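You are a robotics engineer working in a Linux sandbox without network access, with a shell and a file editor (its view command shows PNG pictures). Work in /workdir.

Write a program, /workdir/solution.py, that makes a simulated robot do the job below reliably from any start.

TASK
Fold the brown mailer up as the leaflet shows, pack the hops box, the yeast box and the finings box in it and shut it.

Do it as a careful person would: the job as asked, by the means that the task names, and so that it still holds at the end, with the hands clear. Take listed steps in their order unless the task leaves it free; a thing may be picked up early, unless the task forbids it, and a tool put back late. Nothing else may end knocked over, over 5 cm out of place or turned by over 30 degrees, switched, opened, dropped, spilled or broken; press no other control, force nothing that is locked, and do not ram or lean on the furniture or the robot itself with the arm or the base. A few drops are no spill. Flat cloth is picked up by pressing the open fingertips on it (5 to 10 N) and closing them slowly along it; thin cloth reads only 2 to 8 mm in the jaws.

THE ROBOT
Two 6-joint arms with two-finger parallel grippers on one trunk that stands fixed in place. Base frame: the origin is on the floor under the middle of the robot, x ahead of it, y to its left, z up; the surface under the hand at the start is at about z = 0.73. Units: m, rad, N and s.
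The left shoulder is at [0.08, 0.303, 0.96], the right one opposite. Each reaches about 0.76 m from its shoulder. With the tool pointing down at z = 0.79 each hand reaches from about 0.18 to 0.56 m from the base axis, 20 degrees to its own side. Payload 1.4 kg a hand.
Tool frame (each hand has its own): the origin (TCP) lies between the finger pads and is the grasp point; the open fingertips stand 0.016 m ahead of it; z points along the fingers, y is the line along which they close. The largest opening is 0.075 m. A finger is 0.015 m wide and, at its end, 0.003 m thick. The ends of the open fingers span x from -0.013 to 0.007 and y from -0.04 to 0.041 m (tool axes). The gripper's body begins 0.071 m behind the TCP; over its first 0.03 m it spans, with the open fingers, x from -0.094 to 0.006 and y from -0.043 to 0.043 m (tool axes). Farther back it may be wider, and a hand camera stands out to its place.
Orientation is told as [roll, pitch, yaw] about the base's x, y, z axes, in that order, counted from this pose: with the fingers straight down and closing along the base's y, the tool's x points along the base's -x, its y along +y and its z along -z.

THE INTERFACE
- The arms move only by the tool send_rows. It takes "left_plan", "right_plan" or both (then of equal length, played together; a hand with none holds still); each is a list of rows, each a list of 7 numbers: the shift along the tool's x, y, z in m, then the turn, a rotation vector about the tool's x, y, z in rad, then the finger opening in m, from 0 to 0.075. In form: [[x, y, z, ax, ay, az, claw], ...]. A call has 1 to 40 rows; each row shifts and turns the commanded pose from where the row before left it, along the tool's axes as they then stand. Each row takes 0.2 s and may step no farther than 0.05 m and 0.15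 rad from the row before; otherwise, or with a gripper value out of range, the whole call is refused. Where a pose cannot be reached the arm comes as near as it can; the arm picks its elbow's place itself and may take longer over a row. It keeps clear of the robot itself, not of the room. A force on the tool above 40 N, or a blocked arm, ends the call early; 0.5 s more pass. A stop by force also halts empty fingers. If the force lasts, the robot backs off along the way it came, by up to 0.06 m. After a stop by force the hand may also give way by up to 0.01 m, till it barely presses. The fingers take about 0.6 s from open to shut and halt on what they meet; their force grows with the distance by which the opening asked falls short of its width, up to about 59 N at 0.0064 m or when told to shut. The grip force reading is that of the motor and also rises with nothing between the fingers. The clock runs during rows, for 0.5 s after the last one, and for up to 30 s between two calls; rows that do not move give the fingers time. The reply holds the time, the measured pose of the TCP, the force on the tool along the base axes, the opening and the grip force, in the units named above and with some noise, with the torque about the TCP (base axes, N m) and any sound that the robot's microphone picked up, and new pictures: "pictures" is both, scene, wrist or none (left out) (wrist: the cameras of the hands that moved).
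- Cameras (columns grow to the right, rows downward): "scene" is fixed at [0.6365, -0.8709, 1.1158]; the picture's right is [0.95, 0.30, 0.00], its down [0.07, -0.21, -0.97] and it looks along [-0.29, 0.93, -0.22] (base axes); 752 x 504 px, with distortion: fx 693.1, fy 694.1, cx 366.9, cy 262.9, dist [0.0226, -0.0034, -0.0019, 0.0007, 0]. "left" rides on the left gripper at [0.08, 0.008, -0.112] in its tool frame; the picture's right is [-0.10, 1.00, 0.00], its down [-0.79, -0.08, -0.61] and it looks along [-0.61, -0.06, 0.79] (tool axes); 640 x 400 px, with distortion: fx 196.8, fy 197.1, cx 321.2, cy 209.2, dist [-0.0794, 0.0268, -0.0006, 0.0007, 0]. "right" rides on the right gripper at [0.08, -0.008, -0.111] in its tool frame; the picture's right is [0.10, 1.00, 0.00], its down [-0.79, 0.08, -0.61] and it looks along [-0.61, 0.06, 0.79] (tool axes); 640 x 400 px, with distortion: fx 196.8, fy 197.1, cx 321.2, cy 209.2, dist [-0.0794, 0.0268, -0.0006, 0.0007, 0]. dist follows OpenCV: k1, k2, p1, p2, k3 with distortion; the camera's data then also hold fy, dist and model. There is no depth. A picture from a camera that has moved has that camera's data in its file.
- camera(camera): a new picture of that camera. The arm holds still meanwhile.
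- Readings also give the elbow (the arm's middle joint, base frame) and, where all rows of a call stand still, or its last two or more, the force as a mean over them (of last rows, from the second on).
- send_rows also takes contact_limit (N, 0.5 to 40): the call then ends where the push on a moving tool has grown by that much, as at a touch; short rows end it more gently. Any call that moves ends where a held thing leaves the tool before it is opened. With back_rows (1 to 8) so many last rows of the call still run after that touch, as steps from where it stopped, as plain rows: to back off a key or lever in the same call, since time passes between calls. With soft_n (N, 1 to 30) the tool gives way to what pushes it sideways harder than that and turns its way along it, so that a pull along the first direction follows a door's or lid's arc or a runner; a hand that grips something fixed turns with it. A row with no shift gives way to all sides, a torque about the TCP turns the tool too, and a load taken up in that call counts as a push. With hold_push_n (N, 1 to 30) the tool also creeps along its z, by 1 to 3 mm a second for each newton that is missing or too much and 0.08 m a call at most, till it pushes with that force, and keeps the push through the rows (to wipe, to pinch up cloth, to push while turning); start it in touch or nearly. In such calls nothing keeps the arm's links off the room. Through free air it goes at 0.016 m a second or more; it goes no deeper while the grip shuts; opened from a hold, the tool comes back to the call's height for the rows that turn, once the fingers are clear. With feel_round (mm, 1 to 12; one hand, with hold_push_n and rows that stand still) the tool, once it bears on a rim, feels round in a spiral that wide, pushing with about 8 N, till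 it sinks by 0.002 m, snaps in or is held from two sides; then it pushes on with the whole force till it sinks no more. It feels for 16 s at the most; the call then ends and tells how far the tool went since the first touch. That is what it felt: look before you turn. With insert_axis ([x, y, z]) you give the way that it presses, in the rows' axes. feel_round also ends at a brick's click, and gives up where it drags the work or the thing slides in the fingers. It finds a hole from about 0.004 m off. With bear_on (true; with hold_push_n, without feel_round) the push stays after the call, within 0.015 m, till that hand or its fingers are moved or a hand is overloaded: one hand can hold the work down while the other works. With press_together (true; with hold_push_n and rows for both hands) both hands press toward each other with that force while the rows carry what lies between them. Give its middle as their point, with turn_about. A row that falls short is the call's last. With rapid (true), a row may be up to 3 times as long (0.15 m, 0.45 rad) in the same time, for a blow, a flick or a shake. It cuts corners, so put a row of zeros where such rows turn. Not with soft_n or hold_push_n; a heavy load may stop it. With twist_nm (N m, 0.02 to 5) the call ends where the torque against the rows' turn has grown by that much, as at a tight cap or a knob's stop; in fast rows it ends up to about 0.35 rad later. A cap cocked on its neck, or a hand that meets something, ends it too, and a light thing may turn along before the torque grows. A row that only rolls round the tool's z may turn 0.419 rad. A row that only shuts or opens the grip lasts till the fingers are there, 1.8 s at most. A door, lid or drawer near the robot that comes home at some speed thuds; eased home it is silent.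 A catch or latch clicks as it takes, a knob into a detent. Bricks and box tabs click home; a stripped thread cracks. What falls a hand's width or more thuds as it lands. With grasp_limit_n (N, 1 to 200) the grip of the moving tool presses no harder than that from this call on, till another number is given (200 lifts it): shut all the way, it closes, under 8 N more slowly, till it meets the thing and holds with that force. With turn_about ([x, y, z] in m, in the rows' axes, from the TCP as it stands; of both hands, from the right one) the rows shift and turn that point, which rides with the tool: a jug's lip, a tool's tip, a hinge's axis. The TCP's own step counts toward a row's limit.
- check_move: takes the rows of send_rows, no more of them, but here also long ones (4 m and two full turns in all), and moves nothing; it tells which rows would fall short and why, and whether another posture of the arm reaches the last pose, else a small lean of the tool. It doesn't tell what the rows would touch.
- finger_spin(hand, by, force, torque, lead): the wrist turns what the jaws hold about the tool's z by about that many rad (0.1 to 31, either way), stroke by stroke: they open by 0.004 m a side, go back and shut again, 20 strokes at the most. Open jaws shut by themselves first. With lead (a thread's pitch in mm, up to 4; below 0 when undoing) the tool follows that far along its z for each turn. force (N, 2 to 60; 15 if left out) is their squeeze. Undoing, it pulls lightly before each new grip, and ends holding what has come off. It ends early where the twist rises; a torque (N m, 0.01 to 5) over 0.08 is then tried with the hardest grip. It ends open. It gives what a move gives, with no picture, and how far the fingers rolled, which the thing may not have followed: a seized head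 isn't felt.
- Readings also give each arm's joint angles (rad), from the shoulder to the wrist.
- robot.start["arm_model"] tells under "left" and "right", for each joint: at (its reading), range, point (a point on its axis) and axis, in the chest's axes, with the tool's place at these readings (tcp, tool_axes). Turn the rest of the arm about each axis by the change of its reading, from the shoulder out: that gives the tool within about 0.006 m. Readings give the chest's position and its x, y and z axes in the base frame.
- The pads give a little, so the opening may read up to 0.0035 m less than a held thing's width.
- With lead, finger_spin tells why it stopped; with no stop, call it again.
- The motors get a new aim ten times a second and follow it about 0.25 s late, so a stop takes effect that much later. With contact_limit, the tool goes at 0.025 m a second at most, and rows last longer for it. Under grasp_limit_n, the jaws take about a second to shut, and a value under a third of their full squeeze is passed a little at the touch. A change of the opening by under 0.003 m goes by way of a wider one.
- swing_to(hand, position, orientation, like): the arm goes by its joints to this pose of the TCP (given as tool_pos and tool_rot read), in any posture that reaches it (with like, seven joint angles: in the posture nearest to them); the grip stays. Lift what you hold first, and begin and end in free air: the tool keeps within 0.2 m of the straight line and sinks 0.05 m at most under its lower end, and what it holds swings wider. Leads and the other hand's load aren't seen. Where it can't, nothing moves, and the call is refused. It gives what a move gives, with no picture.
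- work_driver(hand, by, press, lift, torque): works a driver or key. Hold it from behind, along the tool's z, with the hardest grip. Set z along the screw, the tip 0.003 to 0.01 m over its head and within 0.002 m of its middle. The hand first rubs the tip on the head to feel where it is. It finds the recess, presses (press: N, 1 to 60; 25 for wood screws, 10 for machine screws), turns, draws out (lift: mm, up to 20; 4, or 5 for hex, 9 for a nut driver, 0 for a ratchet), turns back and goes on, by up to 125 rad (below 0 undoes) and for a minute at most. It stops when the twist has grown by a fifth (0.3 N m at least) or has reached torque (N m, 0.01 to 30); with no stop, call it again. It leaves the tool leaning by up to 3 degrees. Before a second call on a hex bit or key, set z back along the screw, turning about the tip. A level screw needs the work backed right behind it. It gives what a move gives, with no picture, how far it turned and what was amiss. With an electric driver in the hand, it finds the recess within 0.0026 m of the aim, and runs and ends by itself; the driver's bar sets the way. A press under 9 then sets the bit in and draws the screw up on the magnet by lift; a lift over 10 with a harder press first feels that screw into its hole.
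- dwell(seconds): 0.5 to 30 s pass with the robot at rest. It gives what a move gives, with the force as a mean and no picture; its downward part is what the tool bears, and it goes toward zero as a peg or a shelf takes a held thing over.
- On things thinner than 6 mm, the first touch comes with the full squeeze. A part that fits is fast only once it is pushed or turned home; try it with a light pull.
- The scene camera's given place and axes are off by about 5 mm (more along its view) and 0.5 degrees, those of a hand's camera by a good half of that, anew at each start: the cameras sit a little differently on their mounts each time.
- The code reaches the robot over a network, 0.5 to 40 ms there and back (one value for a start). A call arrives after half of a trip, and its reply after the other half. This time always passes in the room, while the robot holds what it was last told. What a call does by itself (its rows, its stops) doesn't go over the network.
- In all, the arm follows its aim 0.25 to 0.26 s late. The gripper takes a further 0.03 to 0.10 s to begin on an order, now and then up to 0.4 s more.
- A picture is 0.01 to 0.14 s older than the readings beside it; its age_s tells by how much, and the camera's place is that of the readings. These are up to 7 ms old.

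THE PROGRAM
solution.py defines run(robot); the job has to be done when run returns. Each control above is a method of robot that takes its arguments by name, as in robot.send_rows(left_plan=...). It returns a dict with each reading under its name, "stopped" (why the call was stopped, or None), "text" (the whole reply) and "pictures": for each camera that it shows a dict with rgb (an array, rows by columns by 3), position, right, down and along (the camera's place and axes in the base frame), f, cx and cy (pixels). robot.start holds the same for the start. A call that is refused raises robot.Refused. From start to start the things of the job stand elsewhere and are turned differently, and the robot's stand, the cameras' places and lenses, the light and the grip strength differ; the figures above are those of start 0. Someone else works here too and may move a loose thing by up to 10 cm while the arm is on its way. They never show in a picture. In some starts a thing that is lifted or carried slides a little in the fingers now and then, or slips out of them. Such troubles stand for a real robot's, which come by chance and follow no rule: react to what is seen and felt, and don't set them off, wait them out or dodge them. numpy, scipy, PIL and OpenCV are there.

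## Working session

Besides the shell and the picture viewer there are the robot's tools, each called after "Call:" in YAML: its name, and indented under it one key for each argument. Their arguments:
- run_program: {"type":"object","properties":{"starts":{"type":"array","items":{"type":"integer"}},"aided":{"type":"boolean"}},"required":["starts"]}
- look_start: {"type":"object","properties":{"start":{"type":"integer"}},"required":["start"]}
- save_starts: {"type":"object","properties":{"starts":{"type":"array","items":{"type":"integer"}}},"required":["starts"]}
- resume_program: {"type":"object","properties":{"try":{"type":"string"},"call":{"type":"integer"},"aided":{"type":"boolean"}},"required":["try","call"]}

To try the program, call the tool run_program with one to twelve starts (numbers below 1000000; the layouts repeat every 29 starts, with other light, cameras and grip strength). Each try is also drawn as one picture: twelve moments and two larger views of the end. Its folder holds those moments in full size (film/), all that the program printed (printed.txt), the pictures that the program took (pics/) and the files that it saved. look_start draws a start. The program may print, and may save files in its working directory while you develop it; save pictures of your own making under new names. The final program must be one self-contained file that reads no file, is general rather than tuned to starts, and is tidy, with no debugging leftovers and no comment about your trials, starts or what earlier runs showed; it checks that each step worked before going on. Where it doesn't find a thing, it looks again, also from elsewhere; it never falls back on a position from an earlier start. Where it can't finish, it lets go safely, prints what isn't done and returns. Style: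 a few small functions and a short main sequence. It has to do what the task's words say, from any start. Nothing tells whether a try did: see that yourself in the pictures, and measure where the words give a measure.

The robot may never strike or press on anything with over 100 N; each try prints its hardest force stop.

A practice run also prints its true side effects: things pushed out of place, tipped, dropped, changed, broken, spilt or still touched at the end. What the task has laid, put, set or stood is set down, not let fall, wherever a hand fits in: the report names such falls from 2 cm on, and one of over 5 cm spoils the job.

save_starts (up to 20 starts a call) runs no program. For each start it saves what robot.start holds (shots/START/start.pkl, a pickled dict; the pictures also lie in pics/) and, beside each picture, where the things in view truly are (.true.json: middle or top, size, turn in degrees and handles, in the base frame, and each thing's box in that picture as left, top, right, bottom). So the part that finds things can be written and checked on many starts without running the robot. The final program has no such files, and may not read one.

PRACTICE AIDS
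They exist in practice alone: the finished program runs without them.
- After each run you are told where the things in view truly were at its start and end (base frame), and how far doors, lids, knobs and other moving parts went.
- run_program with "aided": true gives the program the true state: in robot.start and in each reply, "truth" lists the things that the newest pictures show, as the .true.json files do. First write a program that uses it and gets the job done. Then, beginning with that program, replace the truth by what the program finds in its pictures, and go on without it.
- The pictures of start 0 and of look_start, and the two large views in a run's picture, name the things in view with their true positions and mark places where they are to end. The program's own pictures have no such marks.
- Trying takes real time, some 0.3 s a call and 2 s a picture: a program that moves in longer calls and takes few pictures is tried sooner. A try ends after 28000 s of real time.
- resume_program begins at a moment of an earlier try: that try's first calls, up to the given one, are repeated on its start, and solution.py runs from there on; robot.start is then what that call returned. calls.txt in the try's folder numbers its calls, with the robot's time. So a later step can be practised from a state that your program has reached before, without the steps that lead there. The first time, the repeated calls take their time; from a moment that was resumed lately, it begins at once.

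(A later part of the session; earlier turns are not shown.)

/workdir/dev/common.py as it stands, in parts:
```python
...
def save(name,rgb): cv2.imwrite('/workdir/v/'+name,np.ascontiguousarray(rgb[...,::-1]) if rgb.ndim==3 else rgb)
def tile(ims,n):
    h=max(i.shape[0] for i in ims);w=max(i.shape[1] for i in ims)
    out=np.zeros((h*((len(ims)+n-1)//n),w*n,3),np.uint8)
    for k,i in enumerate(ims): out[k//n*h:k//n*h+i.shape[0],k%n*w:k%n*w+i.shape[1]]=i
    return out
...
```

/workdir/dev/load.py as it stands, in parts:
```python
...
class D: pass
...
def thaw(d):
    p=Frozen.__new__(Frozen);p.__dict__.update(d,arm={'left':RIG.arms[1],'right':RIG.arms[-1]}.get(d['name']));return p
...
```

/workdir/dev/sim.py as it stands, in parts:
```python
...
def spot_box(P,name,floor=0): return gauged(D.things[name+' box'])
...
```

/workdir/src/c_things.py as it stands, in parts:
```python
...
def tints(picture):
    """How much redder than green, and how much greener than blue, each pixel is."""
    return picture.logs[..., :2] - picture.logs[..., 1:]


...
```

Call:
run_program:
  starts: [0,1,4,5,6,7]
  aided: true

```text
start 0: the program ran to its end; ended at 331 s after 115 calls; force stops 0; side effects: none; picture: runs/072_start0/film.png
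truly, at the start (base frame, m): brown mailer middle [0.25, 0.151, 0.731], turned -47.0 degrees; hops box middle [0.127, 0.484, 0.738], turned -101.0 degrees; brown mailer inside top [0.253, 0.154, 0.733], turned -47.0 degrees; yeast box middle [0.581, 0.18, 0.738], turned -151.0 degrees; finings box middle [0.608, 0.26, 0.738], turned 143.0 degrees; brown mailer right front ear middle [0.265, -0.003, 0.731], turned to -0.0 degrees (shut 90.0, open 0.0); brown mailer right outer wall middle [0.341, 0.054, 0.731], turned to 0.0 degrees (shut 90.0, open 0.0); brown mailer right wall top middle [0.367, 0.027, 0.731], turned to 0.0 degrees (shut 90.0, open 0.0); brown mailer front wall middle [0.181, 0.085, 0.731], turned to 0.0 degrees (shut 90.0, open 0.0); brown mailer right inner wall middle [0.393, -0.001, 0.731], turned to 0.0 degrees (shut 90.0, open 0.0); brown mailer left lid wing middle [0.312, 0.364, 0.731], turned to 0.0 degrees (shut 90.0, open 0.0); brown mailer right back ear middle [0.403, 0.127, 0.731], turned to 0.0 degrees (shut 90.0, open 0.0); brown mailer left back ear middle [0.235, 0.305, 0.731], turned to 0.0 degrees (shut 90.0, open 0.0); brown mailer lid middle [0.389, 0.281, 0.731], turned to -0.0 degrees (shut 90.0, open 0.0); brown mailer back wall middle [0.32, 0.217, 0.731], turned to -0.0 degrees (shut 90.0, open 0.0); brown mailer tuck flap middle [0.455, 0.344, 0.731], turned to -0.0 degrees (shut 90.0, open 0.0)
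truly, at the end (base frame, m): brown mailer middle [0.376, 0.074, 0.732], turned -89.0 degrees; hops box middle [0.359, 0.473, 0.738], turned -149.0 degrees; brown mailer inside top [0.38, 0.074, 0.733], turned -89.0 degrees; yeast box middle [0.492, 0.393, 0.738], turned -117.0 degrees; finings box middle [0.537, 0.352, 0.738], turned -163.0 degrees; brown mailer left inner wall middle [0.373, 0.282, 0.732], turned to 0.0 degrees (shut 90.0, open 0.0); brown mailer left wall top middle [0.374, 0.245, 0.732], turned to 0.4 degrees (shut 90.0, open 0.0); brown mailer left front ear middle [0.28, 0.195, 0.732], turned to 0.9 degrees (shut 90.0, open 0.0); brown mailer right inner wall middle [0.379, -0.134, 0.732], turned to -1.9 degrees (shut 90.0, open 0.0); brown mailer right front ear middle [0.283, -0.05, 0.732], turned to 0.1 degrees (shut 90.0, open 0.0); brown mailer right wall top middle [0.378, -0.097, 0.732], turned to 0.4 degrees (shut 90.0, open 0.0); brown mailer left outer wall middle [0.374, 0.207, 0.732], turned to 0.3 degrees (shut 90.0, open 0.0); brown mailer right outer wall middle [0.378, -0.059, 0.732], turned to 0.7 degrees (shut 90.0, open 0.0); brown mailer left back ear middle [0.459, 0.198, 0.755], turned to 0.7 degrees (shut 90.0, open 0.0); brown mailer left lid wing middle [0.519, 0.189, 0.83], turned to 1.6 degrees (shut 90.0, open 0.0); brown mailer right back ear middle [0.463, -0.047, 0.755], turned to 0.1 degrees (shut 90.0, open 0.0)
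truly, parts that move: brown mailer right front ear turns from 90 (shut) to 0 (open) degrees: -0 at the start, -0 to 0.1 on the way, 0.1 at the end; brown mailer right outer wall turns from 90 (shut) to 0 (open) degrees: 0 at the start, -4.9 to 1 on the way, 0.7 at the end; brown mailer right wall top turns from 90 (shut) to 0 (open) degrees: 0 at the start, -13.5 to 0.5 on the way, 0.4 at the end; brown mailer front wall turns from 90 (shut) to 0 (open) degrees: 0 at the start, 0 to 0.9 on the way, 0.6 at the end; brown mailer right inner wall turns from 90 (shut) to 0 (open) degrees: 0 at the start, -15.8 to 0 on the way, -1.9 at the end; brown mailer left lid wing turns from 90 (shut) to 0 (open) degrees: 0 at the start, -5.7 to 38 on the way, 1.6 at the end; brown mailer right back ear turns from 90 (shut) to 0 (open) degrees: 0 at the start, 0 to 0.2 on the way, 0.1 at the end; brown mailer left back ear turns from 90 (shut) to 0 (open) degrees: 0 at the start, -1.5 to 0.8 on the way, 0.7 at the end
Stopped because the front wall does not lift. Not done: folding the mailer, packing the hops box, packing the finings box, packing the yeast box, shutting it.

start 1: the program ran to its end; ended at 829 s after 257 calls; force stops 0; side effects: none; picture: runs/072_start1/film.png
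truly, at the start (base frame, m): brown mailer middle [0.332, 0.103, 0.731], turned -78.0 degrees; hops box middle [0.454, 0.35, 0.738], turned -173.0 degrees; brown mailer inside top [0.336, 0.104, 0.733], turned -78.0 degrees; yeast box middle [0.476, -0.269, 0.738], turned -1.0 degrees; finings box middle [0.588, -0.086, 0.738], turned -41.0 degrees; brown mailer right wall top middle [0.368, -0.064, 0.731], turned to 0.0 degrees (shut 90.0, open 0.0); brown mailer right inner wall middle [0.376, -0.1, 0.731], turned to 0.0 degrees (shut 90.0, open 0.0); brown mailer right outer wall middle [0.36, -0.027, 0.731], turned to 0.0 degrees (shut 90.0, open 0.0); brown mailer right front ear middle [0.266, -0.036, 0.731], turned to -0.0 degrees (shut 90.0, open 0.0); brown mailer left outer wall middle [0.304, 0.233, 0.731], turned to 0.0 degrees (shut 90.0, open 0.0); brown mailer left wall top middle [0.296, 0.27, 0.731], turned to 0.0 degrees (shut 90.0, open 0.0); brown mailer right back ear middle [0.451, 0.004, 0.731], turned to 0.0 degrees (shut 90.0, open 0.0); brown mailer left back ear middle [0.399, 0.243, 0.731], turned to 0.0 degrees (shut 90.0, open 0.0); brown mailer left inner wall middle [0.288, 0.307, 0.731], turned to 0.0 degrees (shut 90.0, open 0.0); brown mailer left front ear middle [0.214, 0.203, 0.731], turned to -0.0 degrees (shut 90.0, open 0.0); brown mailer front wall middle [0.239, 0.083, 0.731], turned to 0.0 degrees (shut 90.0, open 0.0)
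truly, at the end (base frame, m): brown mailer middle [0.399, 0.003, 0.731], turned -85.0 degrees; brown mailer left wall top middle [0.391, 0.098, 0.801], turned to 80.0 degrees (shut 90.0, open 0.0); brown mailer right wall top middle [0.407, -0.092, 0.801], turned to 79.4 degrees (shut 90.0, open 0.0); brown mailer left front ear middle [0.355, 0.094, 0.767], turned to 89.5 degrees (shut 90.0, open 0.0); brown mailer right front ear middle [0.371, -0.095, 0.767], turned to 89.5 degrees (shut 90.0, open 0.0); brown mailer left outer wall middle [0.391, 0.101, 0.766], turned to 89.7 degrees (shut 90.0, open 0.0); brown mailer left inner wall middle [0.391, 0.094, 0.768], turned to 99.3 degrees (shut 90.0, open 0.0); brown mailer right outer wall middle [0.407, -0.095, 0.766], turned to 89.7 degrees (shut 90.0, open 0.0); brown mailer right inner wall middle [0.407, -0.088, 0.768], turned to 99.9 degrees (shut 90.0, open 0.0); brown mailer lid middle [0.399, 0.003, 0.798], turned to 91.1 degrees (shut 90.0, open 0.0); brown mailer front wall middle [0.335, -0.003, 0.766], turned to 86.0 degrees (shut 90.0, open 0.0); brown mailer tuck flap middle [0.34, -0.002, 0.765], turned to 88.5 degrees (shut 90.0, open 0.0); brown mailer back wall middle [0.46, 0.008, 0.766], turned to 91.1 degrees (shut 90.0, open 0.0); folded green t-shirt middle [0.408, -0.495, 0.759], turned -89.0 degrees; folded green t-shirt middle [0.403, -0.493, 0.739], turned -91.0 degrees
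truly, parts that move: brown mailer right wall top turns from 90 (shut) to 0 (open) degrees: 0 at the start, -0.4 to 97.6 on the way, 79.4 at the end; brown mailer right inner wall turns from 90 (shut) to 0 (open) degrees: 0 at the start, 0 to 111.7 on the way, 99.9 at the end; brown mailer right outer wall turns from 90 (shut) to 0 (open) degrees: 0 at the start, -0.4 to 90.3 on the way, 89.7 at the end; brown mailer right front ear turns from 90 (shut) to 0 (open) degrees: -0 at the start, -33.9 to 160.1 on the way, 89.5 at the end; brown mailer left outer wall turns from 90 (shut) to 0 (open) degrees: 0 at the start, 0 to 90.4 on the way, 89.7 at the end; brown mailer left wall top turns from 90 (shut) to 0 (open) degrees: 0 at the start, 0 to 97.2 on the way, 80 at the end; brown mailer right back ear turns from 90 (shut) to 0 (open) degrees: 0 at the start, -1.9 to 150.4 on the way, 89.5 at the end; brown mailer left back ear turns from 90 (shut) to 0 (open) degrees: 0 at the start, -1.9 to 156.6 on the way, 89.5 at the end
The mailer is folded, packed and shut.

start 4: the program ran to its end; ended at 706 s after 212 calls; force stops 1, the hardest at 41 N; side effects: none; picture: runs/072_start4/film.png
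truly, at the start (base frame, m): brown mailer middle [0.37, -0.076, 0.731], turned -103.0 degrees; hops box middle [0.61, 0.166, 0.738], turned -99.0 degrees; brown mailer inside top [0.374, -0.077, 0.733], turned -103.0 degrees; yeast box middle [0.548, -0.344, 0.738], turned 30.0 degrees; finings box middle [0.657, -0.34, 0.738], turned 70.0 degrees; brown mailer left front ear middle [0.305, 0.065, 0.731], turned to -0.0 degrees (shut 90.0, open 0.0); brown mailer front wall middle [0.277, -0.054, 0.731], turned to 0.0 degrees (shut 90.0, open 0.0); brown mailer right inner wall middle [0.324, -0.279, 0.731], turned to 0.0 degrees (shut 90.0, open 0.0); brown mailer right wall top middle [0.332, -0.242, 0.731], turned to 0.0 degrees (shut 90.0, open 0.0); brown mailer left outer wall middle [0.4, 0.054, 0.731], turned to 0.0 degrees (shut 90.0, open 0.0); brown mailer right outer wall middle [0.34, -0.205, 0.731], turned to 0.0 degrees (shut 90.0, open 0.0); brown mailer left wall top middle [0.408, 0.091, 0.731], turned to 0.0 degrees (shut 90.0, open 0.0); brown mailer right back ear middle [0.435, -0.216, 0.731], turned to 0.0 degrees (shut 90.0, open 0.0); brown mailer left inner wall middle [0.417, 0.127, 0.731], turned to 0.0 degrees (shut 90.0, open 0.0); brown mailer right front ear middle [0.25, -0.174, 0.731], turned to -0.0 degrees (shut 90.0, open 0.0); brown mailer left back ear middle [0.49, 0.023, 0.731], turned to 0.0 degrees (shut 90.0, open 0.0)
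truly, at the end (base frame, m): brown mailer left wall top middle [0.399, 0.097, 0.801], turned to 79.4 degrees (shut 90.0, open 0.0); brown mailer right wall top middle [0.417, -0.092, 0.801], turned to 79.7 degrees (shut 90.0, open 0.0); brown mailer left outer wall middle [0.399, 0.101, 0.766], turned to 89.7 degrees (shut 90.0, open 0.0); brown mailer left inner wall middle [0.399, 0.093, 0.768], turned to 99.9 degrees (shut 90.0, open 0.0); brown mailer right outer wall middle [0.417, -0.096, 0.766], turned to 89.7 degrees (shut 90.0, open 0.0); brown mailer right inner wall middle [0.417, -0.088, 0.768], turned to 99.6 degrees (shut 90.0, open 0.0); brown mailer lid middle [0.408, 0.003, 0.798], turned to 91.0 degrees (shut 90.0, open 0.0); brown mailer front wall middle [0.346, -0.003, 0.766], turned to 89.2 degrees (shut 90.0, open 0.0); brown mailer back wall middle [0.468, 0.008, 0.766], turned to 91.1 degrees (shut 90.0, open 0.0); folded green t-shirt middle [0.458, -0.594, 0.759], turned -88.0 degrees; folded green t-shirt middle [0.453, -0.593, 0.739], turned -91.0 degrees
truly, parts that move: brown mailer left front ear turns from 90 (shut) to 0 (open) degrees: -0 at the start, -55.2 to 159.5 on the way, 89.6 at the end; brown mailer front wall turns from 90 (shut) to 0 (open) degrees: 0 at the start, 0 to 155.4 on the way, 89.2 at the end; brown mailer right inner wall turns from 90 (shut) to 0 (open) degrees: 0 at the start, 0 to 111.3 on the way, 99.6 at the end; brown mailer right wall top turns from 90 (shut) to 0 (open) degrees: 0 at the start, -0.7 to 98.1 on the way, 79.7 at the end; brown mailer left outer wall turns from 90 (shut) to 0 (open) degrees: 0 at the start, 0 to 90.3 on the way, 89.7 at the end; brown mailer right outer wall turns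 from 90 (shut) to 0 (open) degrees: 0 at the start, -0.1 to 90.4 on the way, 89.7 at the end; brown mailer left wall top turns from 90 (shut) to 0 (open) degrees: 0 at the start, 0 to 94.6 on the way, 79.4 at the end; brown mailer right back ear turns from 90 (shut) to 0 (open) degrees: 0 at the start, 0 to 156.7 on the way, 89.6 at the end
The mailer is folded, packed and shut.

start 5: the program ran to its end; ended at 707 s after 221 calls; force stops 0; side effects: none; picture: runs/072_start5/film.png
truly, at the start (base frame, m): brown mailer middle [0.296, 0.029, 0.731], turned -72.0 degrees; hops box middle [0.517, 0.295, 0.738], turned 72.0 degrees; brown mailer inside top [0.3, 0.031, 0.733], turned -72.0 degrees; yeast box middle [0.53, -0.118, 0.738], turned -79.0 degrees; finings box middle [0.5, -0.267, 0.738], turned -28.0 degrees; folded green t-shirt middle [0.357, -0.495, 0.759], turned -89.0 degrees; folded green t-shirt middle [0.353, -0.493, 0.739], turned -91.0 degrees; brown mailer left back ear middle [0.348, 0.175, 0.731], turned to 0.0 degrees (shut 90.0, open 0.0); brown mailer left lid wing middle [0.442, 0.196, 0.731], turned to 0.0 degrees (shut 90.0, open 0.0); brown mailer back wall middle [0.387, 0.059, 0.731], turned to -0.0 degrees (shut 90.0, open 0.0); brown mailer left outer wall middle [0.255, 0.156, 0.731], turned to 0.0 degrees (shut 90.0, open 0.0); brown mailer lid middle [0.477, 0.088, 0.731], turned to -0.0 degrees (shut 90.0, open 0.0); brown mailer left wall top middle [0.243, 0.192, 0.731], turned to 0.0 degrees (shut 90.0, open 0.0); brown mailer left inner wall middle [0.231, 0.227, 0.731], turned to 0.0 degrees (shut 90.0, open 0.0); brown mailer tuck flap middle [0.563, 0.117, 0.731], turned to -0.0 degrees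 (shut 90.0, open 0.0); brown mailer left front ear middle [0.168, 0.117, 0.731], turned to -0.0 degrees (shut 90.0, open 0.0)
truly, at the end (base frame, m): brown mailer left wall top middle [0.385, 0.091, 0.801], turned to 80.1 degrees (shut 90.0, open 0.0); brown mailer right wall top middle [0.403, -0.099, 0.801], turned to 79.9 degrees (shut 90.0, open 0.0); brown mailer left outer wall middle [0.384, 0.094, 0.766], turned to 89.7 degrees (shut 90.0, open 0.0); brown mailer left inner wall middle [0.385, 0.087, 0.768], turned to 99.2 degrees (shut 90.0, open 0.0); brown mailer right outer wall middle [0.404, -0.102, 0.766], turned to 89.7 degrees (shut 90.0, open 0.0); brown mailer right inner wall middle [0.403, -0.095, 0.768], turned to 99.5 degrees (shut 90.0, open 0.0); brown mailer lid middle [0.394, -0.004, 0.798], turned to 91.1 degrees (shut 90.0, open 0.0); brown mailer front wall middle [0.332, -0.01, 0.766], turned to 89.2 degrees (shut 90.0, open 0.0); folded green t-shirt middle [0.357, -0.495, 0.759], turned -89.0 degrees; folded green t-shirt middle [0.353, -0.493, 0.739], turned -91.0 degrees; leaflet middle [0.715, 0.093, 0.863], turned -90.0 degrees
truly, parts that move: brown mailer left back ear turns from 90 (shut) to 0 (open) degrees: 0 at the start, -4.7 to 157.2 on the way, 89.6 at the end; brown mailer left lid wing turns from 90 (shut) to 0 (open) degrees: 0 at the start, -16.2 to 92.7 on the way, 89.1 at the end; brown mailer back wall turns from 90 (shut) to 0 (open) degrees: -0 at the start, -0 to 94.1 on the way, 91.1 at the end; brown mailer left outer wall turns from 90 (shut) to 0 (open) degrees: 0 at the start, 0 to 90.4 on the way, 89.7 at the end; brown mailer lid turns from 90 (shut) to 0 (open) degrees: -0 at the start, -32.5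 to 91.1 on the way, 91.1 at the end; brown mailer left wall top turns from 90 (shut) to 0 (open) degrees: 0 at the start, 0 to 98.7 on the way, 80.1 at the end; brown mailer left inner wall turns from 90 (shut) to 0 (open) degrees: 0 at the start, -0.1 to 111.4 on the way, 99.2 at the end; brown mailer tuck flap turns from 90 (shut) to 0 (open) degrees: -0 at the start, -0 to 136.7 on the way, 88.5 at the end
The mailer is folded, packed and shut.

start 6: the program ran to its end; ended at 693 s after 211 calls; force stops 0; side effects: none; picture: runs/072_start6/film.png
truly, at the start (base frame, m): brown mailer middle [0.391, -0.047, 0.731], turned -92.0 degrees; hops box middle [0.602, 0.195, 0.738], turned -26.0 degrees; brown mailer inside top [0.395, -0.047, 0.733], turned -92.0 degrees; yeast box middle [0.543, -0.317, 0.738], turned -75.0 degrees; finings box middle [0.689, -0.358, 0.738], turned -34.0 degrees; brown mailer right inner wall middle [0.383, -0.255, 0.731], turned to 0.0 degrees (shut 90.0, open 0.0); brown mailer right wall top middle [0.385, -0.218, 0.731], turned to 0.0 degrees (shut 90.0, open 0.0); brown mailer right front ear middle [0.292, -0.166, 0.731], turned to -0.0 degrees (shut 90.0, open 0.0); brown mailer right outer wall middle [0.386, -0.18, 0.731], turned to 0.0 degrees (shut 90.0, open 0.0); brown mailer left front ear middle [0.301, 0.079, 0.731], turned to -0.0 degrees (shut 90.0, open 0.0); brown mailer right back ear middle [0.481, -0.173, 0.731], turned to 0.0 degrees (shut 90.0, open 0.0); brown mailer front wall middle [0.295, -0.043, 0.731], turned to 0.0 degrees (shut 90.0, open 0.0); brown mailer left outer wall middle [0.396, 0.086, 0.731], turned to 0.0 degrees (shut 90.0, open 0.0); brown mailer left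 wall top middle [0.398, 0.124, 0.731], turned to 0.0 degrees (shut 90.0, open 0.0); brown mailer left inner wall middle [0.399, 0.161, 0.731], turned to 0.0 degrees (shut 90.0, open 0.0); brown mailer back wall middle [0.487, -0.051, 0.731], turned to -0.0 degrees (shut 90.0, open 0.0)
truly, at the end (base frame, m): brown mailer left wall top middle [0.391, 0.095, 0.801], turned to 79.8 degrees (shut 90.0, open 0.0); brown mailer right wall top middle [0.409, -0.094, 0.801], turned to 80.2 degrees (shut 90.0, open 0.0); brown mailer left outer wall middle [0.39, 0.099, 0.766], turned to 89.7 degrees (shut 90.0, open 0.0); brown mailer left inner wall middle [0.391, 0.092, 0.768], turned to 99.5 degrees (shut 90.0, open 0.0); brown mailer right outer wall middle [0.41, -0.097, 0.766], turned to 89.7 degrees (shut 90.0, open 0.0); brown mailer right inner wall middle [0.409, -0.09, 0.768], turned to 99.1 degrees (shut 90.0, open 0.0); brown mailer lid middle [0.4, 0.001, 0.799], turned to 89.9 degrees (shut 90.0, open 0.0); brown mailer front wall middle [0.338, -0.005, 0.766], turned to 89.2 degrees (shut 90.0, open 0.0); brown mailer back wall middle [0.461, 0.007, 0.766], turned to 91.1 degrees (shut 90.0, open 0.0); folded green t-shirt middle [0.457, -0.595, 0.759], turned -89.0 degrees; folded green t-shirt middle [0.453, -0.593, 0.739], turned -91.0 degrees
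truly, parts that move: brown mailer right inner wall turns from 90 (shut) to 0 (open) degrees: 0 at the start, 0 to 111.8 on the way, 99.1 at the end; brown mailer right wall top turns from 90 (shut) to 0 (open) degrees: 0 at the start, -0.5 to 98.8 on the way, 80.2 at the end; brown mailer right front ear turns from 90 (shut) to 0 (open) degrees: -0 at the start, -42 to 159.8 on the way, 89.6 at the end; brown mailer right outer wall turns from 90 (shut) to 0 (open) degrees: 0 at the start, -0.2 to 90.3 on the way, 89.7 at the end; brown mailer left front ear turns from 90 (shut) to 0 (open) degrees: -0 at the start, -42 to 159.3 on the way, 89.6 at the end; brown mailer right back ear turns from 90 (shut) to 0 (open) degrees: 0 at the start, -3.7 to 153.7 on the way, 89.6 at the end; brown mailer front wall turns from 90 (shut) to 0 (open) degrees: 0 at the start, 0 to 151.8 on the way, 89.2 at the end; brown mailer left outer wall turns from 90 (shut) to 0 (open) degrees: 0 at the start, 0 to 90.4 on the way, 89.7 at the end
The mailer is folded, packed and shut.

start 7: the program ran to its end; ended at 639 s after 202 calls; force stops 1, the hardest at 40 N; side effects: none; picture: runs/072_start7/film.png
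truly, at the start (base frame, m): brown mailer middle [0.271, 0.078, 0.731], turned -107.0 degrees; hops box middle [0.536, 0.238, 0.738], turned 110.0 degrees; brown mailer inside top [0.275, 0.077, 0.733], turned -107.0 degrees; yeast box middle [0.359, -0.182, 0.738], turned 131.0 degrees; finings box middle [0.529, -0.187, 0.738], turned 133.0 degrees; brown mailer left outer wall middle [0.309, 0.205, 0.731], turned to 0.0 degrees (shut 90.0, open 0.0); brown mailer left wall top middle [0.32, 0.242, 0.731], turned to 0.0 degrees (shut 90.0, open 0.0); brown mailer left back ear middle [0.397, 0.168, 0.731], turned to 0.0 degrees (shut 90.0, open 0.0); brown mailer left inner wall middle [0.331, 0.277, 0.731], turned to 0.0 degrees (shut 90.0, open 0.0); folded green t-shirt middle [0.357, -0.445, 0.759], turned -89.0 degrees; folded green t-shirt middle [0.353, -0.443, 0.739], turned -91.0 degrees; brown mailer left front ear middle [0.216, 0.223, 0.731], turned to -0.0 degrees (shut 90.0, open 0.0); brown mailer back wall middle [0.363, 0.05, 0.731], turned to -0.0 degrees (shut 90.0, open 0.0); brown mailer left lid wing middle [0.486, 0.131, 0.731], turned to 0.0 degrees (shut 90.0, open 0.0); brown mailer front wall middle [0.179, 0.106, 0.731], turned to 0.0 degrees (shut 90.0, open 0.0); brown mailer lid middle [0.453, 0.023, 0.731], turned to -0.0 degrees (shut 90.0, open 0.0)
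truly, at the end (base frame, m): brown mailer middle [0.35, 0.005, 0.731], turned -93.0 degrees; hops box middle [0.344, 0.057, 0.741], turned 177.0 degrees; brown mailer inside top [0.354, 0.005, 0.733], turned -93.0 degrees; yeast box middle [0.618, -0.222, 0.738], turned -172.0 degrees; finings box middle [0.536, -0.268, 0.738], turned 174.0 degrees; brown mailer left lid wing middle [0.428, 0.114, 0.86], turned to -0.5 degrees (shut 90.0, open 0.0); brown mailer right lid wing middle [0.416, -0.111, 0.86], turned to -0.1 degrees (shut 90.0, open 0.0); brown mailer tuck flap middle [0.43, 0.001, 0.95], turned to 0.5 degrees (shut 90.0, open 0.0); brown mailer left wall top middle [0.354, 0.1, 0.801], turned to 79.8 degrees (shut 90.0, open 0.0); brown mailer left back ear middle [0.391, 0.098, 0.767], turned to 89.6 degrees (shut 90.0, open 0.0); leaflet middle [0.701, 0.094, 0.863], turned -90.0 degrees; brown mailer lid middle [0.422, 0.001, 0.86], turned to -0.7 degrees (shut 90.0, open 0.0); brown mailer right back ear middle [0.381, -0.092, 0.767], turned to 89.6 degrees (shut 90.0, open 0.0); brown mailer right wall top middle [0.345, -0.09, 0.801], turned to 79.7 degrees (shut 90.0, open 0.0); brown mailer left outer wall middle [0.354, 0.103, 0.766], turned to 89.7 degrees (shut 90.0, open 0.0); brown mailer left inner wall middle [0.354, 0.096, 0.768], turned to 99.5 degrees (shut 90.0, open 0.0)
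truly, parts that move: brown mailer left outer wall turns from 90 (shut) to 0 (open) degrees: 0 at the start, 0 to 90.4 on the way, 89.7 at the end; brown mailer left wall top turns from 90 (shut) to 0 (open) degrees: 0 at the start, 0 to 98.8 on the way, 79.8 at the end; brown mailer left back ear turns from 90 (shut) to 0 (open) degrees: 0 at the start, -0.7 to 153.6 on the way, 89.6 at the end; brown mailer left inner wall turns from 90 (shut) to 0 (open) degrees: 0 at the start, -0.1 to 111.7 on the way, 99.5 at the end; brown mailer left front ear turns from 90 (shut) to 0 (open) degrees: -0 at the start, -38.9 to 160.5 on the way, 89.6 at the end; brown mailer back wall turns from 90 (shut) to 0 (open) degrees: -0 at the start, -0 to 86.9 on the way, 85.5 at the end; brown mailer left lid wing turns from 90 (shut) to 0 (open) degrees: 0 at the start, -15.9 to 38.4 on the way, -0.5 at the end; brown mailer front wall turns from 90 (shut) to 0 (open) degrees: 0 at the start, 0 to 151 on the way, 90.2 at the end
Stopped because the finings box is not to be seen. Not done: packing the finings box, packing the yeast box, shutting it.
```

```bash
cd /workdir; W=150 ./nt 072_start0 | sed -n '1,60p'
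```

```text
16 calibrated 19 0.63 2.12
21 lane 305 80
21 park hops [129 485 80] [355 475 31] 0.0
22 hops [128 487 79] err [-1 1 0] [129 485 5 80 0 10 72]
27 # the left forearm leant on something, up to 10 N
27 set l e[ 2 -1 2] w47 F6 g21 m [0 0 0] 
28 # the left forearm leant on something, up to 6 N
29 park finings [614 262 143] [540 360 7] 18.015501022338867
30 finings [611 264 142] err [ 0 0 -1] [614 262 5 -37 0 -25 62]
35 set l e[-2 0 1] w38 F11 g21 m [0 0 0] 
37 park yeast [585 180 28] [475 420 16] 18.031002044677734
38 yeast [584 184 28] err [ 0 0 -1] [585 180 5 28 0 -25 68]
43 set l e[-1 1 0] w43 F6 g23 m [0 0 0] 
46 look t138 0.63 [256 153 43] err [ 2 -1 0] 
49 dragged l e[ 5 11 -1] w0 F14 g44 r e[15 -1 0] w0 F11 g43 m [ -7 -103 -45] 
51 look t155 0.69 [320 69 -2] err [ 0 -4 0] 
54 dragged l e[14 -5 -1] w0 F11 g42 r e[ 7 -8 0] w0 F11 g45 m [-8 13 0] 
56 look t167 0.76 [313 79 -2] err [ 0 -3 0] 
60 lifted l e[-2 2 -4] w61 F11 g3 r e[-5 -3 -4] w0 F29 g45 m [0 3 0] lw=38
62 look t184 0.77 [313 80 -2] err [ 0 -2 0] lw 12
67 under l e[-2 3 -4] w50 F9 g0 r e[-1 -3 0] w66 F23 g0 m [0 2 0] lw=24
68 pinched r e[-1 -3 0] w66 F24 g0 m [0 2 0] BA=48 LI=12 lw=16
72 # left hand out of reach, row 16 (row 16: joint 6 at its end (1 is at the shoulder); short by 0.005 m and 0.035 rad)
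72 over r e[-14 -7 -7] w66 F10 g1 m [-10 -6 -1] tilt 2 LI=16 lw=-6 ro=-4 rt=-13 ri=-14
77 look t230 0.73 [295 70 -1] BA 54 LI 5
80 lid held m [-41 -5 0] tilt 1 BA=60 LI=26 ri=-3
82 look t248 0.69 [370 75 1] err [ 0 -3 0] BA 55 LI 6
83 # right hand out of reach, row 14 (row 14: the arm would meet the robot's body; short by 0.011 m and 0.0 rad)
84 tipped l e[-2 0 1] w0 F5 g46 m [0 3 0] tilt 2 BA=46 LI=10
85 # right hand out of reach, row 1 (row 1: the arm would meet the robot's body; short by 0.02 m and 0.052 rad)
85 pinched r e[0 0 0] w75 F4 g0 m [0 3 0] tilt 2 BA=46 LI=10
85 interrupted raise_front_wall
89 look t263 0.77 [371 77 2] BA 46 LI 8 FR 2
92 lid held m [-31 -8 0] tilt 1 BA=67 LI=21
94 look t280 0.73 [376 71 1] err [ 0 -3 0] BA 54 LI 8 FR 1
95 # right hand out of reach, row 15 (row 15: the arm would meet the robot's body; short by 0.032 m and 0.0 rad)
96 tipped l e[-1 1 2] w0 F6 g45 m [0 3 0] tilt 1 BA=46 LI=10
97 # right hand out of reach, row 1 (row 1: the arm would meet the robot's body; short by 0.018 m and 0.052 rad)
97 pinched r e[0 0 0] w75 F3 g0 m [0 3 0] tilt 1 BA=46 LI=10
97 interrupted raise_front_wall
101 look t295 0.76 [378 73 1] BA 46 LI 9 FR 1
104 lid held m [-28 -6 0] tilt 1 BA=67 LI=21
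106 look t312 0.73 [378 73 1] err [ 1 -3 -1] BA 54 LI 8 FR 1
107 # right hand out of reach, row 15 (row 15: the arm would meet the robot's body; short by 0.03 m and 0.0 rad)
108 tipped l e[-2 0 1] w0 F7 g41 m [0 3 1] tilt 1 BA=46 LI=10
109 # right hand out of reach, row 1 (row 1: the arm would meet the robot's body; short by 0.015 m and 0.035 rad)
109 pinched r e[0 0 0] w75 F3 g0 m [0 3 1] tilt 1 BA=46 LI=10
109 interrupted raise_front_wall
111 # right hand out of reach, row 6 (row 6: the arm would meet the robot's body; short by 0.014 m and 0.0 rad)
113 look t326 0.74 [380 75 1] BA 46 LI 9 FR 1
```

View /workdir/runs/072_start0/film.png

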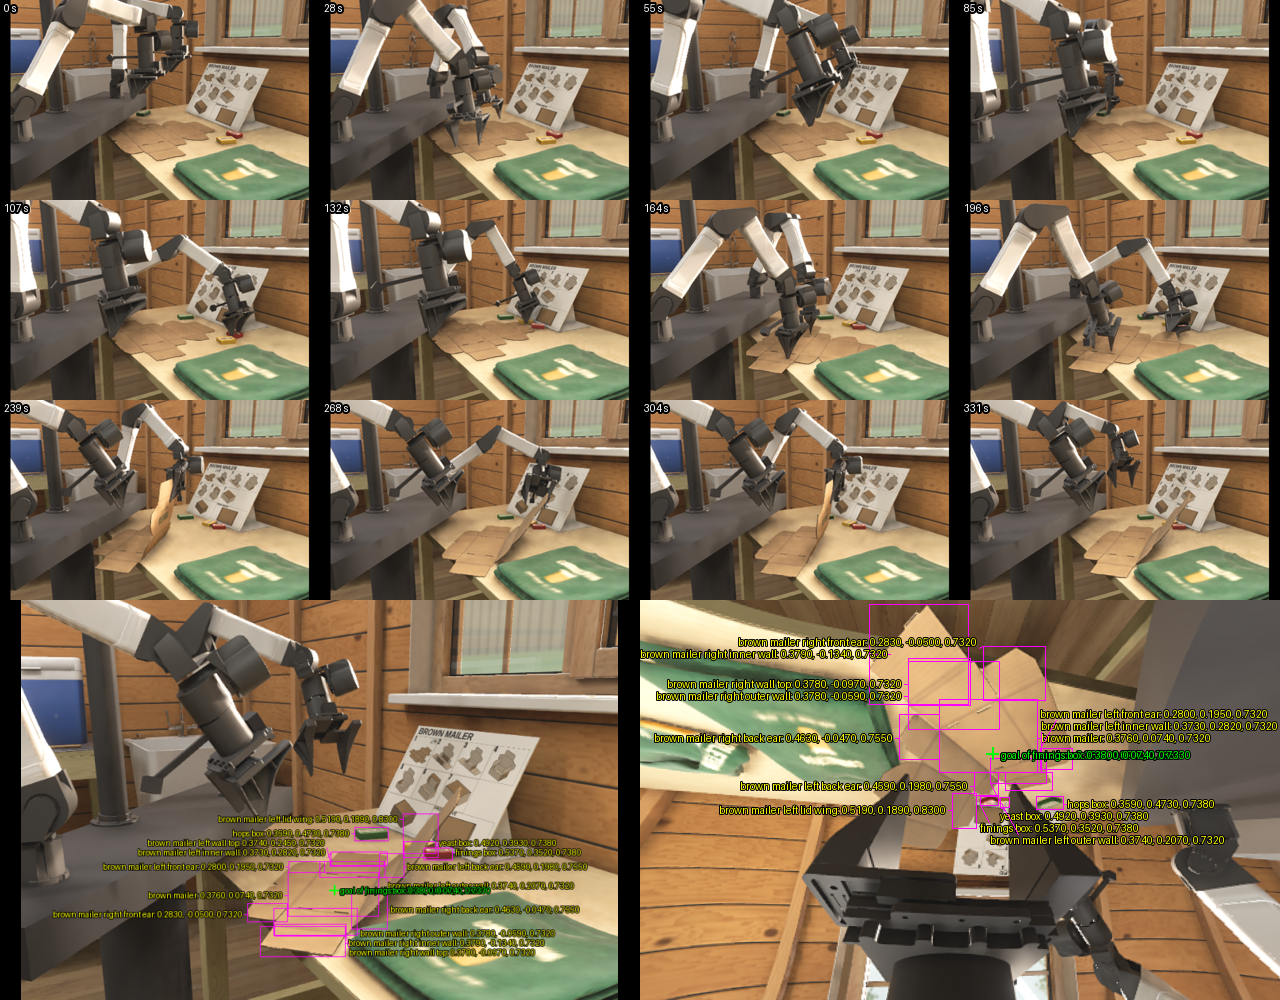

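```bash
cd /workdir && python - <<'E'
import json,glob
for s in range(29):
    d={}
    for f in glob.glob('shots/%d/pics/*.true.json'%s):
        j=json.load(open(f)); j=j if isinstance(j,list) else j.get('things',j)
        for t in j: d[t['name']]=t
    print(s,*['%s %s %s'%(n[-7:],[round(x*1000) for x in d[n]['centre'][:2]],d[n].get('yaw')) for n in ('brown mailer','leaflet','folded green t-shirt') if n in d],[n for n in d if 'mailer' not in n and 'box' not in n and n not in('leaflet','folded green t-shirt')])
E
W=150 ./nt 072_start7 | tail -22; cat src/c_things.py
```

```text
0  mailer [250, 151] -47.0 []
1  mailer [332, 103] -78.0 []
2  mailer [292, -99] -89.0 []
3  mailer [289, -109] -91.0 []
4  mailer [370, -76] -103.0 []
5  mailer [296, 29] -72.0 t-shirt [353, -493] -91.0 []
6  mailer [391, -47] -92.0 []
7  mailer [271, 78] -107.0 t-shirt [353, -443] -91.0 []
8  mailer [375, 93] -103.0 t-shirt [453, -493] -91.0 []
9  mailer [363, -63] -69.0 []
10  mailer [286, -19] -84.0 []
11  mailer [310, 47] -110.0 []
12  mailer [265, -25] -107.0 []
13  mailer [347, 104] -77.0 []
14  mailer [316, -143] -107.0 []
15  mailer [344, 44] -72.0 []
16  mailer [286, 6] -81.0 t-shirt [353, -543] -91.0 []
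17  mailer [393, -4] -126.0 []
18  mailer [307, 51] -124.0 []
19  mailer [405, 13] -76.0 []
20  mailer [292, -24] -89.0 []
21  mailer [257, 35] -86.0 []
22  mailer [355, -37] -65.0 t-shirt [403, -593] -91.0 []
23  mailer [294, -9] -93.0 []
24  mailer [315, 10] -78.0 []
25  mailer [327, -71] -103.0 []
26  mailer [257, -61] -90.0 []
27  mailer [282, -68] -87.0 []
28  mailer [299, 46] -84.0 []
155 rolled l e[1 4 2] w31 F5 g4 m [-1 4 0] FR=90 BA=87 LI=3 lt=99 li=58
156 squeezed l e[-4 2 -2] w8 F7 g40 m [-8 3 0] tilt 2 FR=90 BA=87 LI=4 lt=68 li=112
158 # heard: click, click
158 stroked l e[-1 4 3] w10 F15 g12 m [-8 3 0] FR=90 BA=85 LI=4 lt=80 li=100
159 released l e[ 4 -4 3] w30 F3 g0 m [-8 3 0] FR=90 BA=85 LI=4 lt=80 li=100
161 look t521 0.79 [359 -10 1] err [ 0 -1 0] BA 84 LI 1 FR 89 lo 94(+4) lt 96(+17) li 86(-14)
164 lid held m [-17 -2 0] tilt 2 FR=90 BA=84 LI=5 lt=80 li=100
165 look t535 0.79 [349 0 0] err [-1 2 0] BA 82 LI 6 FR 91
171 look t551 0.79 [354 1 0] err [-1 1 0] BA 84 LI 5 FR 89 ro 28
172 upright m [ 1 -1 0] tilt 1 BA=85 LI=5 lt=80 li=100
174 raised r e[-3 1 -1] w62 F5 g0 m [ 0 -1 0] FR=90 LI=5 lt=80 rt=74 ri=12
175 rolled r e[2 0 1] w31 F6 g1 m [1 0 0] FR=90 BA=86 LI=4 lt=80 rt=98 ri=59
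176 squeezed r e[-5 -1 -3] w8 F8 g39 m [-8 0 0] tilt 2 FR=90 BA=86 LI=4 lt=80 rt=68 ri=112
178 # heard: click, click
178 stroked r e[-1 -2 3] w10 F18 g16 m [-7 -1 1] FR=90 BA=86 lt=80 rt=80 ri=100
179 released r e[7 3 1] w30 F1 g0 m [-7 -1 1] BA=86 lt=80 rt=80 ri=100
181 look t580 0.75 [353 8 -2] err [-1 -2 0] BA 84 LI 1 FR 89 ro 91 rt 94(+14) ri 91(-9)
182 hops [497 302 -3] err [ 1 1 -1] [500 300 5 0 0 -25 72]
187 set l e[-3 3 3] w46 F12 g24 m [1 2 0] FR=90 BA=86 lt=80 li=100 rt=80 ri=100
190 look t607 0.72 [353 9 -2] err [-1 -1 0] BA 84 LI 2 FR 88
191 hops [345 62 -3] err [-2 -1 -1] [353 9 -2]
193 finings None err None [ 535 -270 5 4 0 -25 62]


# ---------------------------------------------------------------- seeing the table and the boxes

GRID = np.stack(np.meshgrid(np.arange(0, 900, 5.0), np.arange(-600, 650, 5.0), 0, indexing="ij"), -1)[:, :, 0]
CORNERS = np.array([(x, y, z) for z in (0, 1) for x, y in ((-0.5, -0.5), (0.5, -0.5), (0.5, 0.5), (-0.5, 0.5))])
BOX_SIZE = {"hops": (74, 48, 17), "finings": (56, 38, 16), "yeast": (64, 44, 16)}


def grown(cells, mm):
    return cv2.distanceTransform(np.uint8(~cells), cv2.DIST_L2, 5) * 5 <= mm


def cells_under(points):
    """The cells of the grid within the hull of some points."""
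    hull = cv2.convexHull(np.int32(np.round((np.asarray(points)[:, 1::-1] - GRID[0, 0, 1::-1]) / 5)))
    return cv2.fillConvexPoly(np.zeros(GRID.shape[:2], np.uint8), hull, 1) > 0


def cells_under_blank(place):
    return np.any([cells_under(carry(on_table(*place), points)) for points, _ in RIMS.values()], axis=0)


def tints(picture):
    """How much redder than green, and how much greener than blue, each pixel is."""
    return picture.logs[..., :2] - picture.logs[..., 1:]


def map_table(rig, mailer, pictures):
    """The cells where bare table shows. Each arm learns the table's tint in its camera."""
    blank = cells_under_blank(mailer.place)
    around = grown(blank, 35) & ~grown(blank, 10)
    bare, seen, table_tints = 0.0, 0.5, {arm: [] for arm in rig.arms.values()}
    for picture in pictures:
        camera = picture.camera()
        pixels = picture.project(camera, GRID)
        tint, shade = sample(cv2.blur(tints(picture), (3, 3)), pixels), sample(picture.logs[..., 1], pixels)
        shown = picture.shows(pixels) & (np.linalg.norm(GRID - camera[:3, 3], axis=2) < 3 * camera[2, 3])
        warm = tint.sum(2) > 0.18
        table = around & shown & warm
        if table.sum() > 100:
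            table_tints[picture.arm].append(np.median(tint[table], axis=0))
            light = shade > np.median(shade[table]) - 0.65
            bare += shown & light & (np.abs(tint - table_tints[picture.arm][-1]) < (0.045, 0.09)).all(2)
            seen += shown & (light | warm)
    for arm, found in table_tints.items():
        arm.table_tint = np.median(found, axis=0)
    return cv2.medianBlur(np.uint8(bare / seen > 0.45), 5) > 0


def fit_box(picture, name, patch, floor):
    """The place at which a box covers a patch of pixels best, and by about how many mm that is in doubt."""
    camera = picture.camera()
    ways = np.array([cos(np.arange(0, 360, 15)), sin(np.arange(0, 360, 15))])

    def misses(values):
        corners = carry(on_table(*values[:3]), CORNERS * BOX_SIZE[name]) + (0, 0, floor)
        return (picture.project(camera, corners) @ ways).max(0) + values[3] - (patch @ ways).max(0)

    ray = camera[:3, :3] @ np.r_[cv2.undistortPoints(patch.mean(0), picture.lens, picture.distortion).ravel(), 1]
    distance = (camera[2, 3] - floor - 10) / max(-ray[2], 1e-3)
    scale = distance * np.linalg.norm(ray) / picture.lens[0, 0]
    guesses = [np.r_[(camera[:3, 3] + ray * distance)[:2], yaw, 0] for yaw in (0, 45, 90, 135)]
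    fits = [robust_fit(misses, guess, guess, np.array([30, 30, 30, 0.15]), 0.5, 4, rounds=5)[0] for guess in guesses]
    best = min(fits, key=lambda values: np.linalg.norm(misses(values)))
    return best[:3], scale * np.hypot(np.sqrt(np.mean(misses(best) ** 2)), 0.5)


def spot_box(pictures, name, floor=0):
    """The place (x, y, yaw) of a box, from the picture that shows it best; None if none shows it whole."""
    fits = [(None, 2.8)]
    for picture in pictures:
        red, yellow = np.moveaxis(tints(picture) - picture.arm.table_tint, 2, 0)
        green = (red < -0.2) & (yellow > -0.12)
        colours = {"hops": green, "finings": red - np.maximum(yellow, 0) > 0.24, "yeast": yellow - 1.2 * np.abs(red) > 0.14}
        count, labels, stats, _ = cv2.connectedComponentsWithStats(cv2.morphologyEx(np.uint8(colours[name]), cv2.MORPH_CLOSE, np.ones((3, 3))))
        for label in np.flatnonzero((stats[:, 4] > 90) & (stats[:, 4] < 20000)):
            patch = np.argwhere(labels == label)[:, ::-1]
            beside = cv2.dilate(np.uint8(labels == label), np.ones((13, 13))) > (labels == label)
            if picture.shows(patch, 1).all() and green[beside].mean() < 0.3:
                fits.append(fit_box(picture, name, patch, floor))
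    D.fits = fits  #D
    return min(fits, key=lambda fit: fit[1])[0]
```

View /workdir/runs/072_start7/film.png

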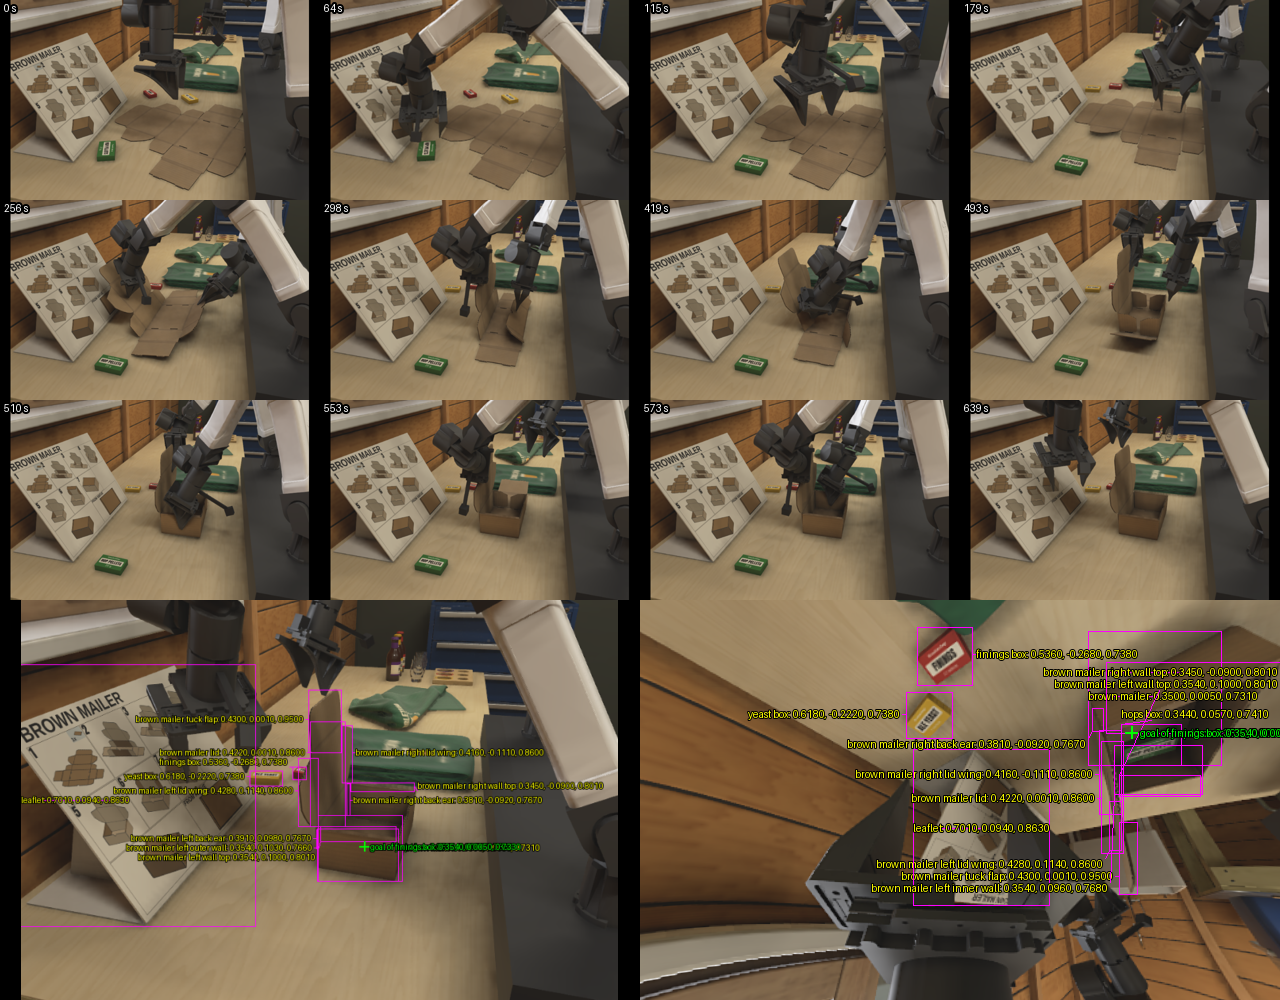

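```bash
cd /workdir/dev && cat load.py; W=150 ../nt 072_start7 | head -14; cat > t28.py <<'E'
from load import *
from common import save,tile
import pickle
L=pickle.load(open('/workdir/runs/072_start7/log.pkl','rb'));A=pickle.load(open('/workdir/runs/072_start7/state_190.pkl','rb'))[0]
print({s:A[s]['table_tint'].round(3).tolist() for s in A})
class Fake: pass
ims=[]
for e in L:
    for d in e['pictures']:
        if e['n']>=193 and d['name']=='right':
            p=thaw(d);p.arm=Fake();p.arm.table_tint=A[-1]['table_tint']
            r=spot_box([p],'finings');print(e['n'],r,[(f[0],round(f[1],1)) for f in D.fits[1:]])
            red,yellow=np.moveaxis(tints(p)-p.arm.table_tint,2,0);m=red-np.maximum(yellow,0)>0.24
            im=p.rgb.copy();im[m]=(255,0,255);ims+=[p.rgb,im]
save('a.png',tile(ims[:4],2))
E
python t28.py
```

```text
import glob,pickle,time,sys,os
os.environ.setdefault('OMP_NUM_THREADS','1');os.environ.setdefault('OPENBLAS_NUM_THREADS','1')
for _f in sorted(glob.glob('/workdir/src/[a-y]_*.py')): exec(compile(open(_f).read(),_f,'exec'))
np.set_printoptions(precision=2,suppress=True,linewidth=220)
from common import truth,start,save,tile
def true_place(T):
    m=T['brown mailer']; return np.array([m['centre'][0]*1000,m['centre'][1]*1000,(m['yaw']+90+180)%360-180])
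class FA: pass
class D: pass
class RIG: arms={1:FA(),-1:FA()}
class Frozen(Picture):
    def camera(s): return s.mount
    @property
    def hand_mask(s): return MASKS[s.name]
class _R: start=start(0)
MASKS={p.arm.name:p.hand_mask for p in Rig(_R).pictures() if p.arm}
def thaw(d):
    p=Frozen.__new__(Frozen);p.__dict__.update(d,arm={'left':RIG.arms[1],'right':RIG.arms[-1]}.get(d['name']));return p
def surveyed(s):
    tr,pl,P=pickle.load(open('/workdir/cache/cal2_%d.pkl'%s,'rb'));return Mailer(pl),[thaw(p) for p in P]
def runlog(r): return pickle.load(open(sorted(glob.glob('/workdir/runs/%s'%r))[-1]+'/log.pkl','rb'))
16 calibrated 25 0.53 1.63
16 lane 285 0
16 park hops [536 246 113] [500 300 0] 1.0620040893554688
17 hops [537 248 109] err [ 1 2 -2] [536 246 5 -67 0 -25 72]
20 # stopped in row 8 (left hand): the held thing left the tool
23 hops [537 251 110] err [ 1 2 -2] [537 248 5 -71 0 -25 72]
28 set l e[-5 -1 -2] w47 F3 g22 m [0 0 0] 
30 park finings [ 536 -180 134] [ 535 -270 4] 1.0620040893554688
31 finings [ 537 -181 134] err [ 0 -3 0] [ 536 -180 5 -46 0 -25 62]
36 set r e[0 0 2] w37 F6 g26 m [0 0 0] 
38 park yeast [ 364 -177 132] [ 625 -215 9] 2.0465011596679688
39 yeast [ 365 -178 131] err [-1 -2 -1] [ 364 -177 5 -48 0 -25 68]
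44 set r e[-1 0 3] w43 F5 g26 m [0 0 0] 
49 look t144 0.75 [275 81 -16] 
{1: [0.12300000339746475, 0.2879999876022339], -1: [0.1589999943971634, 0.2669999897480011]}
193 None [(array([ 544.1705, -248.3056,   33.0636]), np.float64(9.7)), (array([ 571.4278, -269.4935,   26.2043]), np.float64(15.0))]
195 None [(array([ 543.191 , -261.3256,   -4.9683]), np.float64(3.4))]
196 None [(array([ 545.2567, -246.6405,   30.2054]), np.float64(10.1)), (array([ 554.4091, -279.0872,   18.6791]), np.float64(14.0))]
197 None [(array([ 544.6429, -241.5184,    4.5371]), np.float64(10.6))]
198 None [(array([ 545.3993, -241.8626,   20.5975]), np.float64(17.3)), (array([ 543.7758, -285.0115,   18.8687]), np.float64(27.0)), (array([  299.4316, -1422.8904,   124.3843]), np.float64(19.3))]
199 None [(array([ 541.9591, -262.6529,   -6.0591]), np.float64(3.3))]
200 None [(array([ 543.9893, -260.9425,   -7.0385]), np.float64(2.9))]
```

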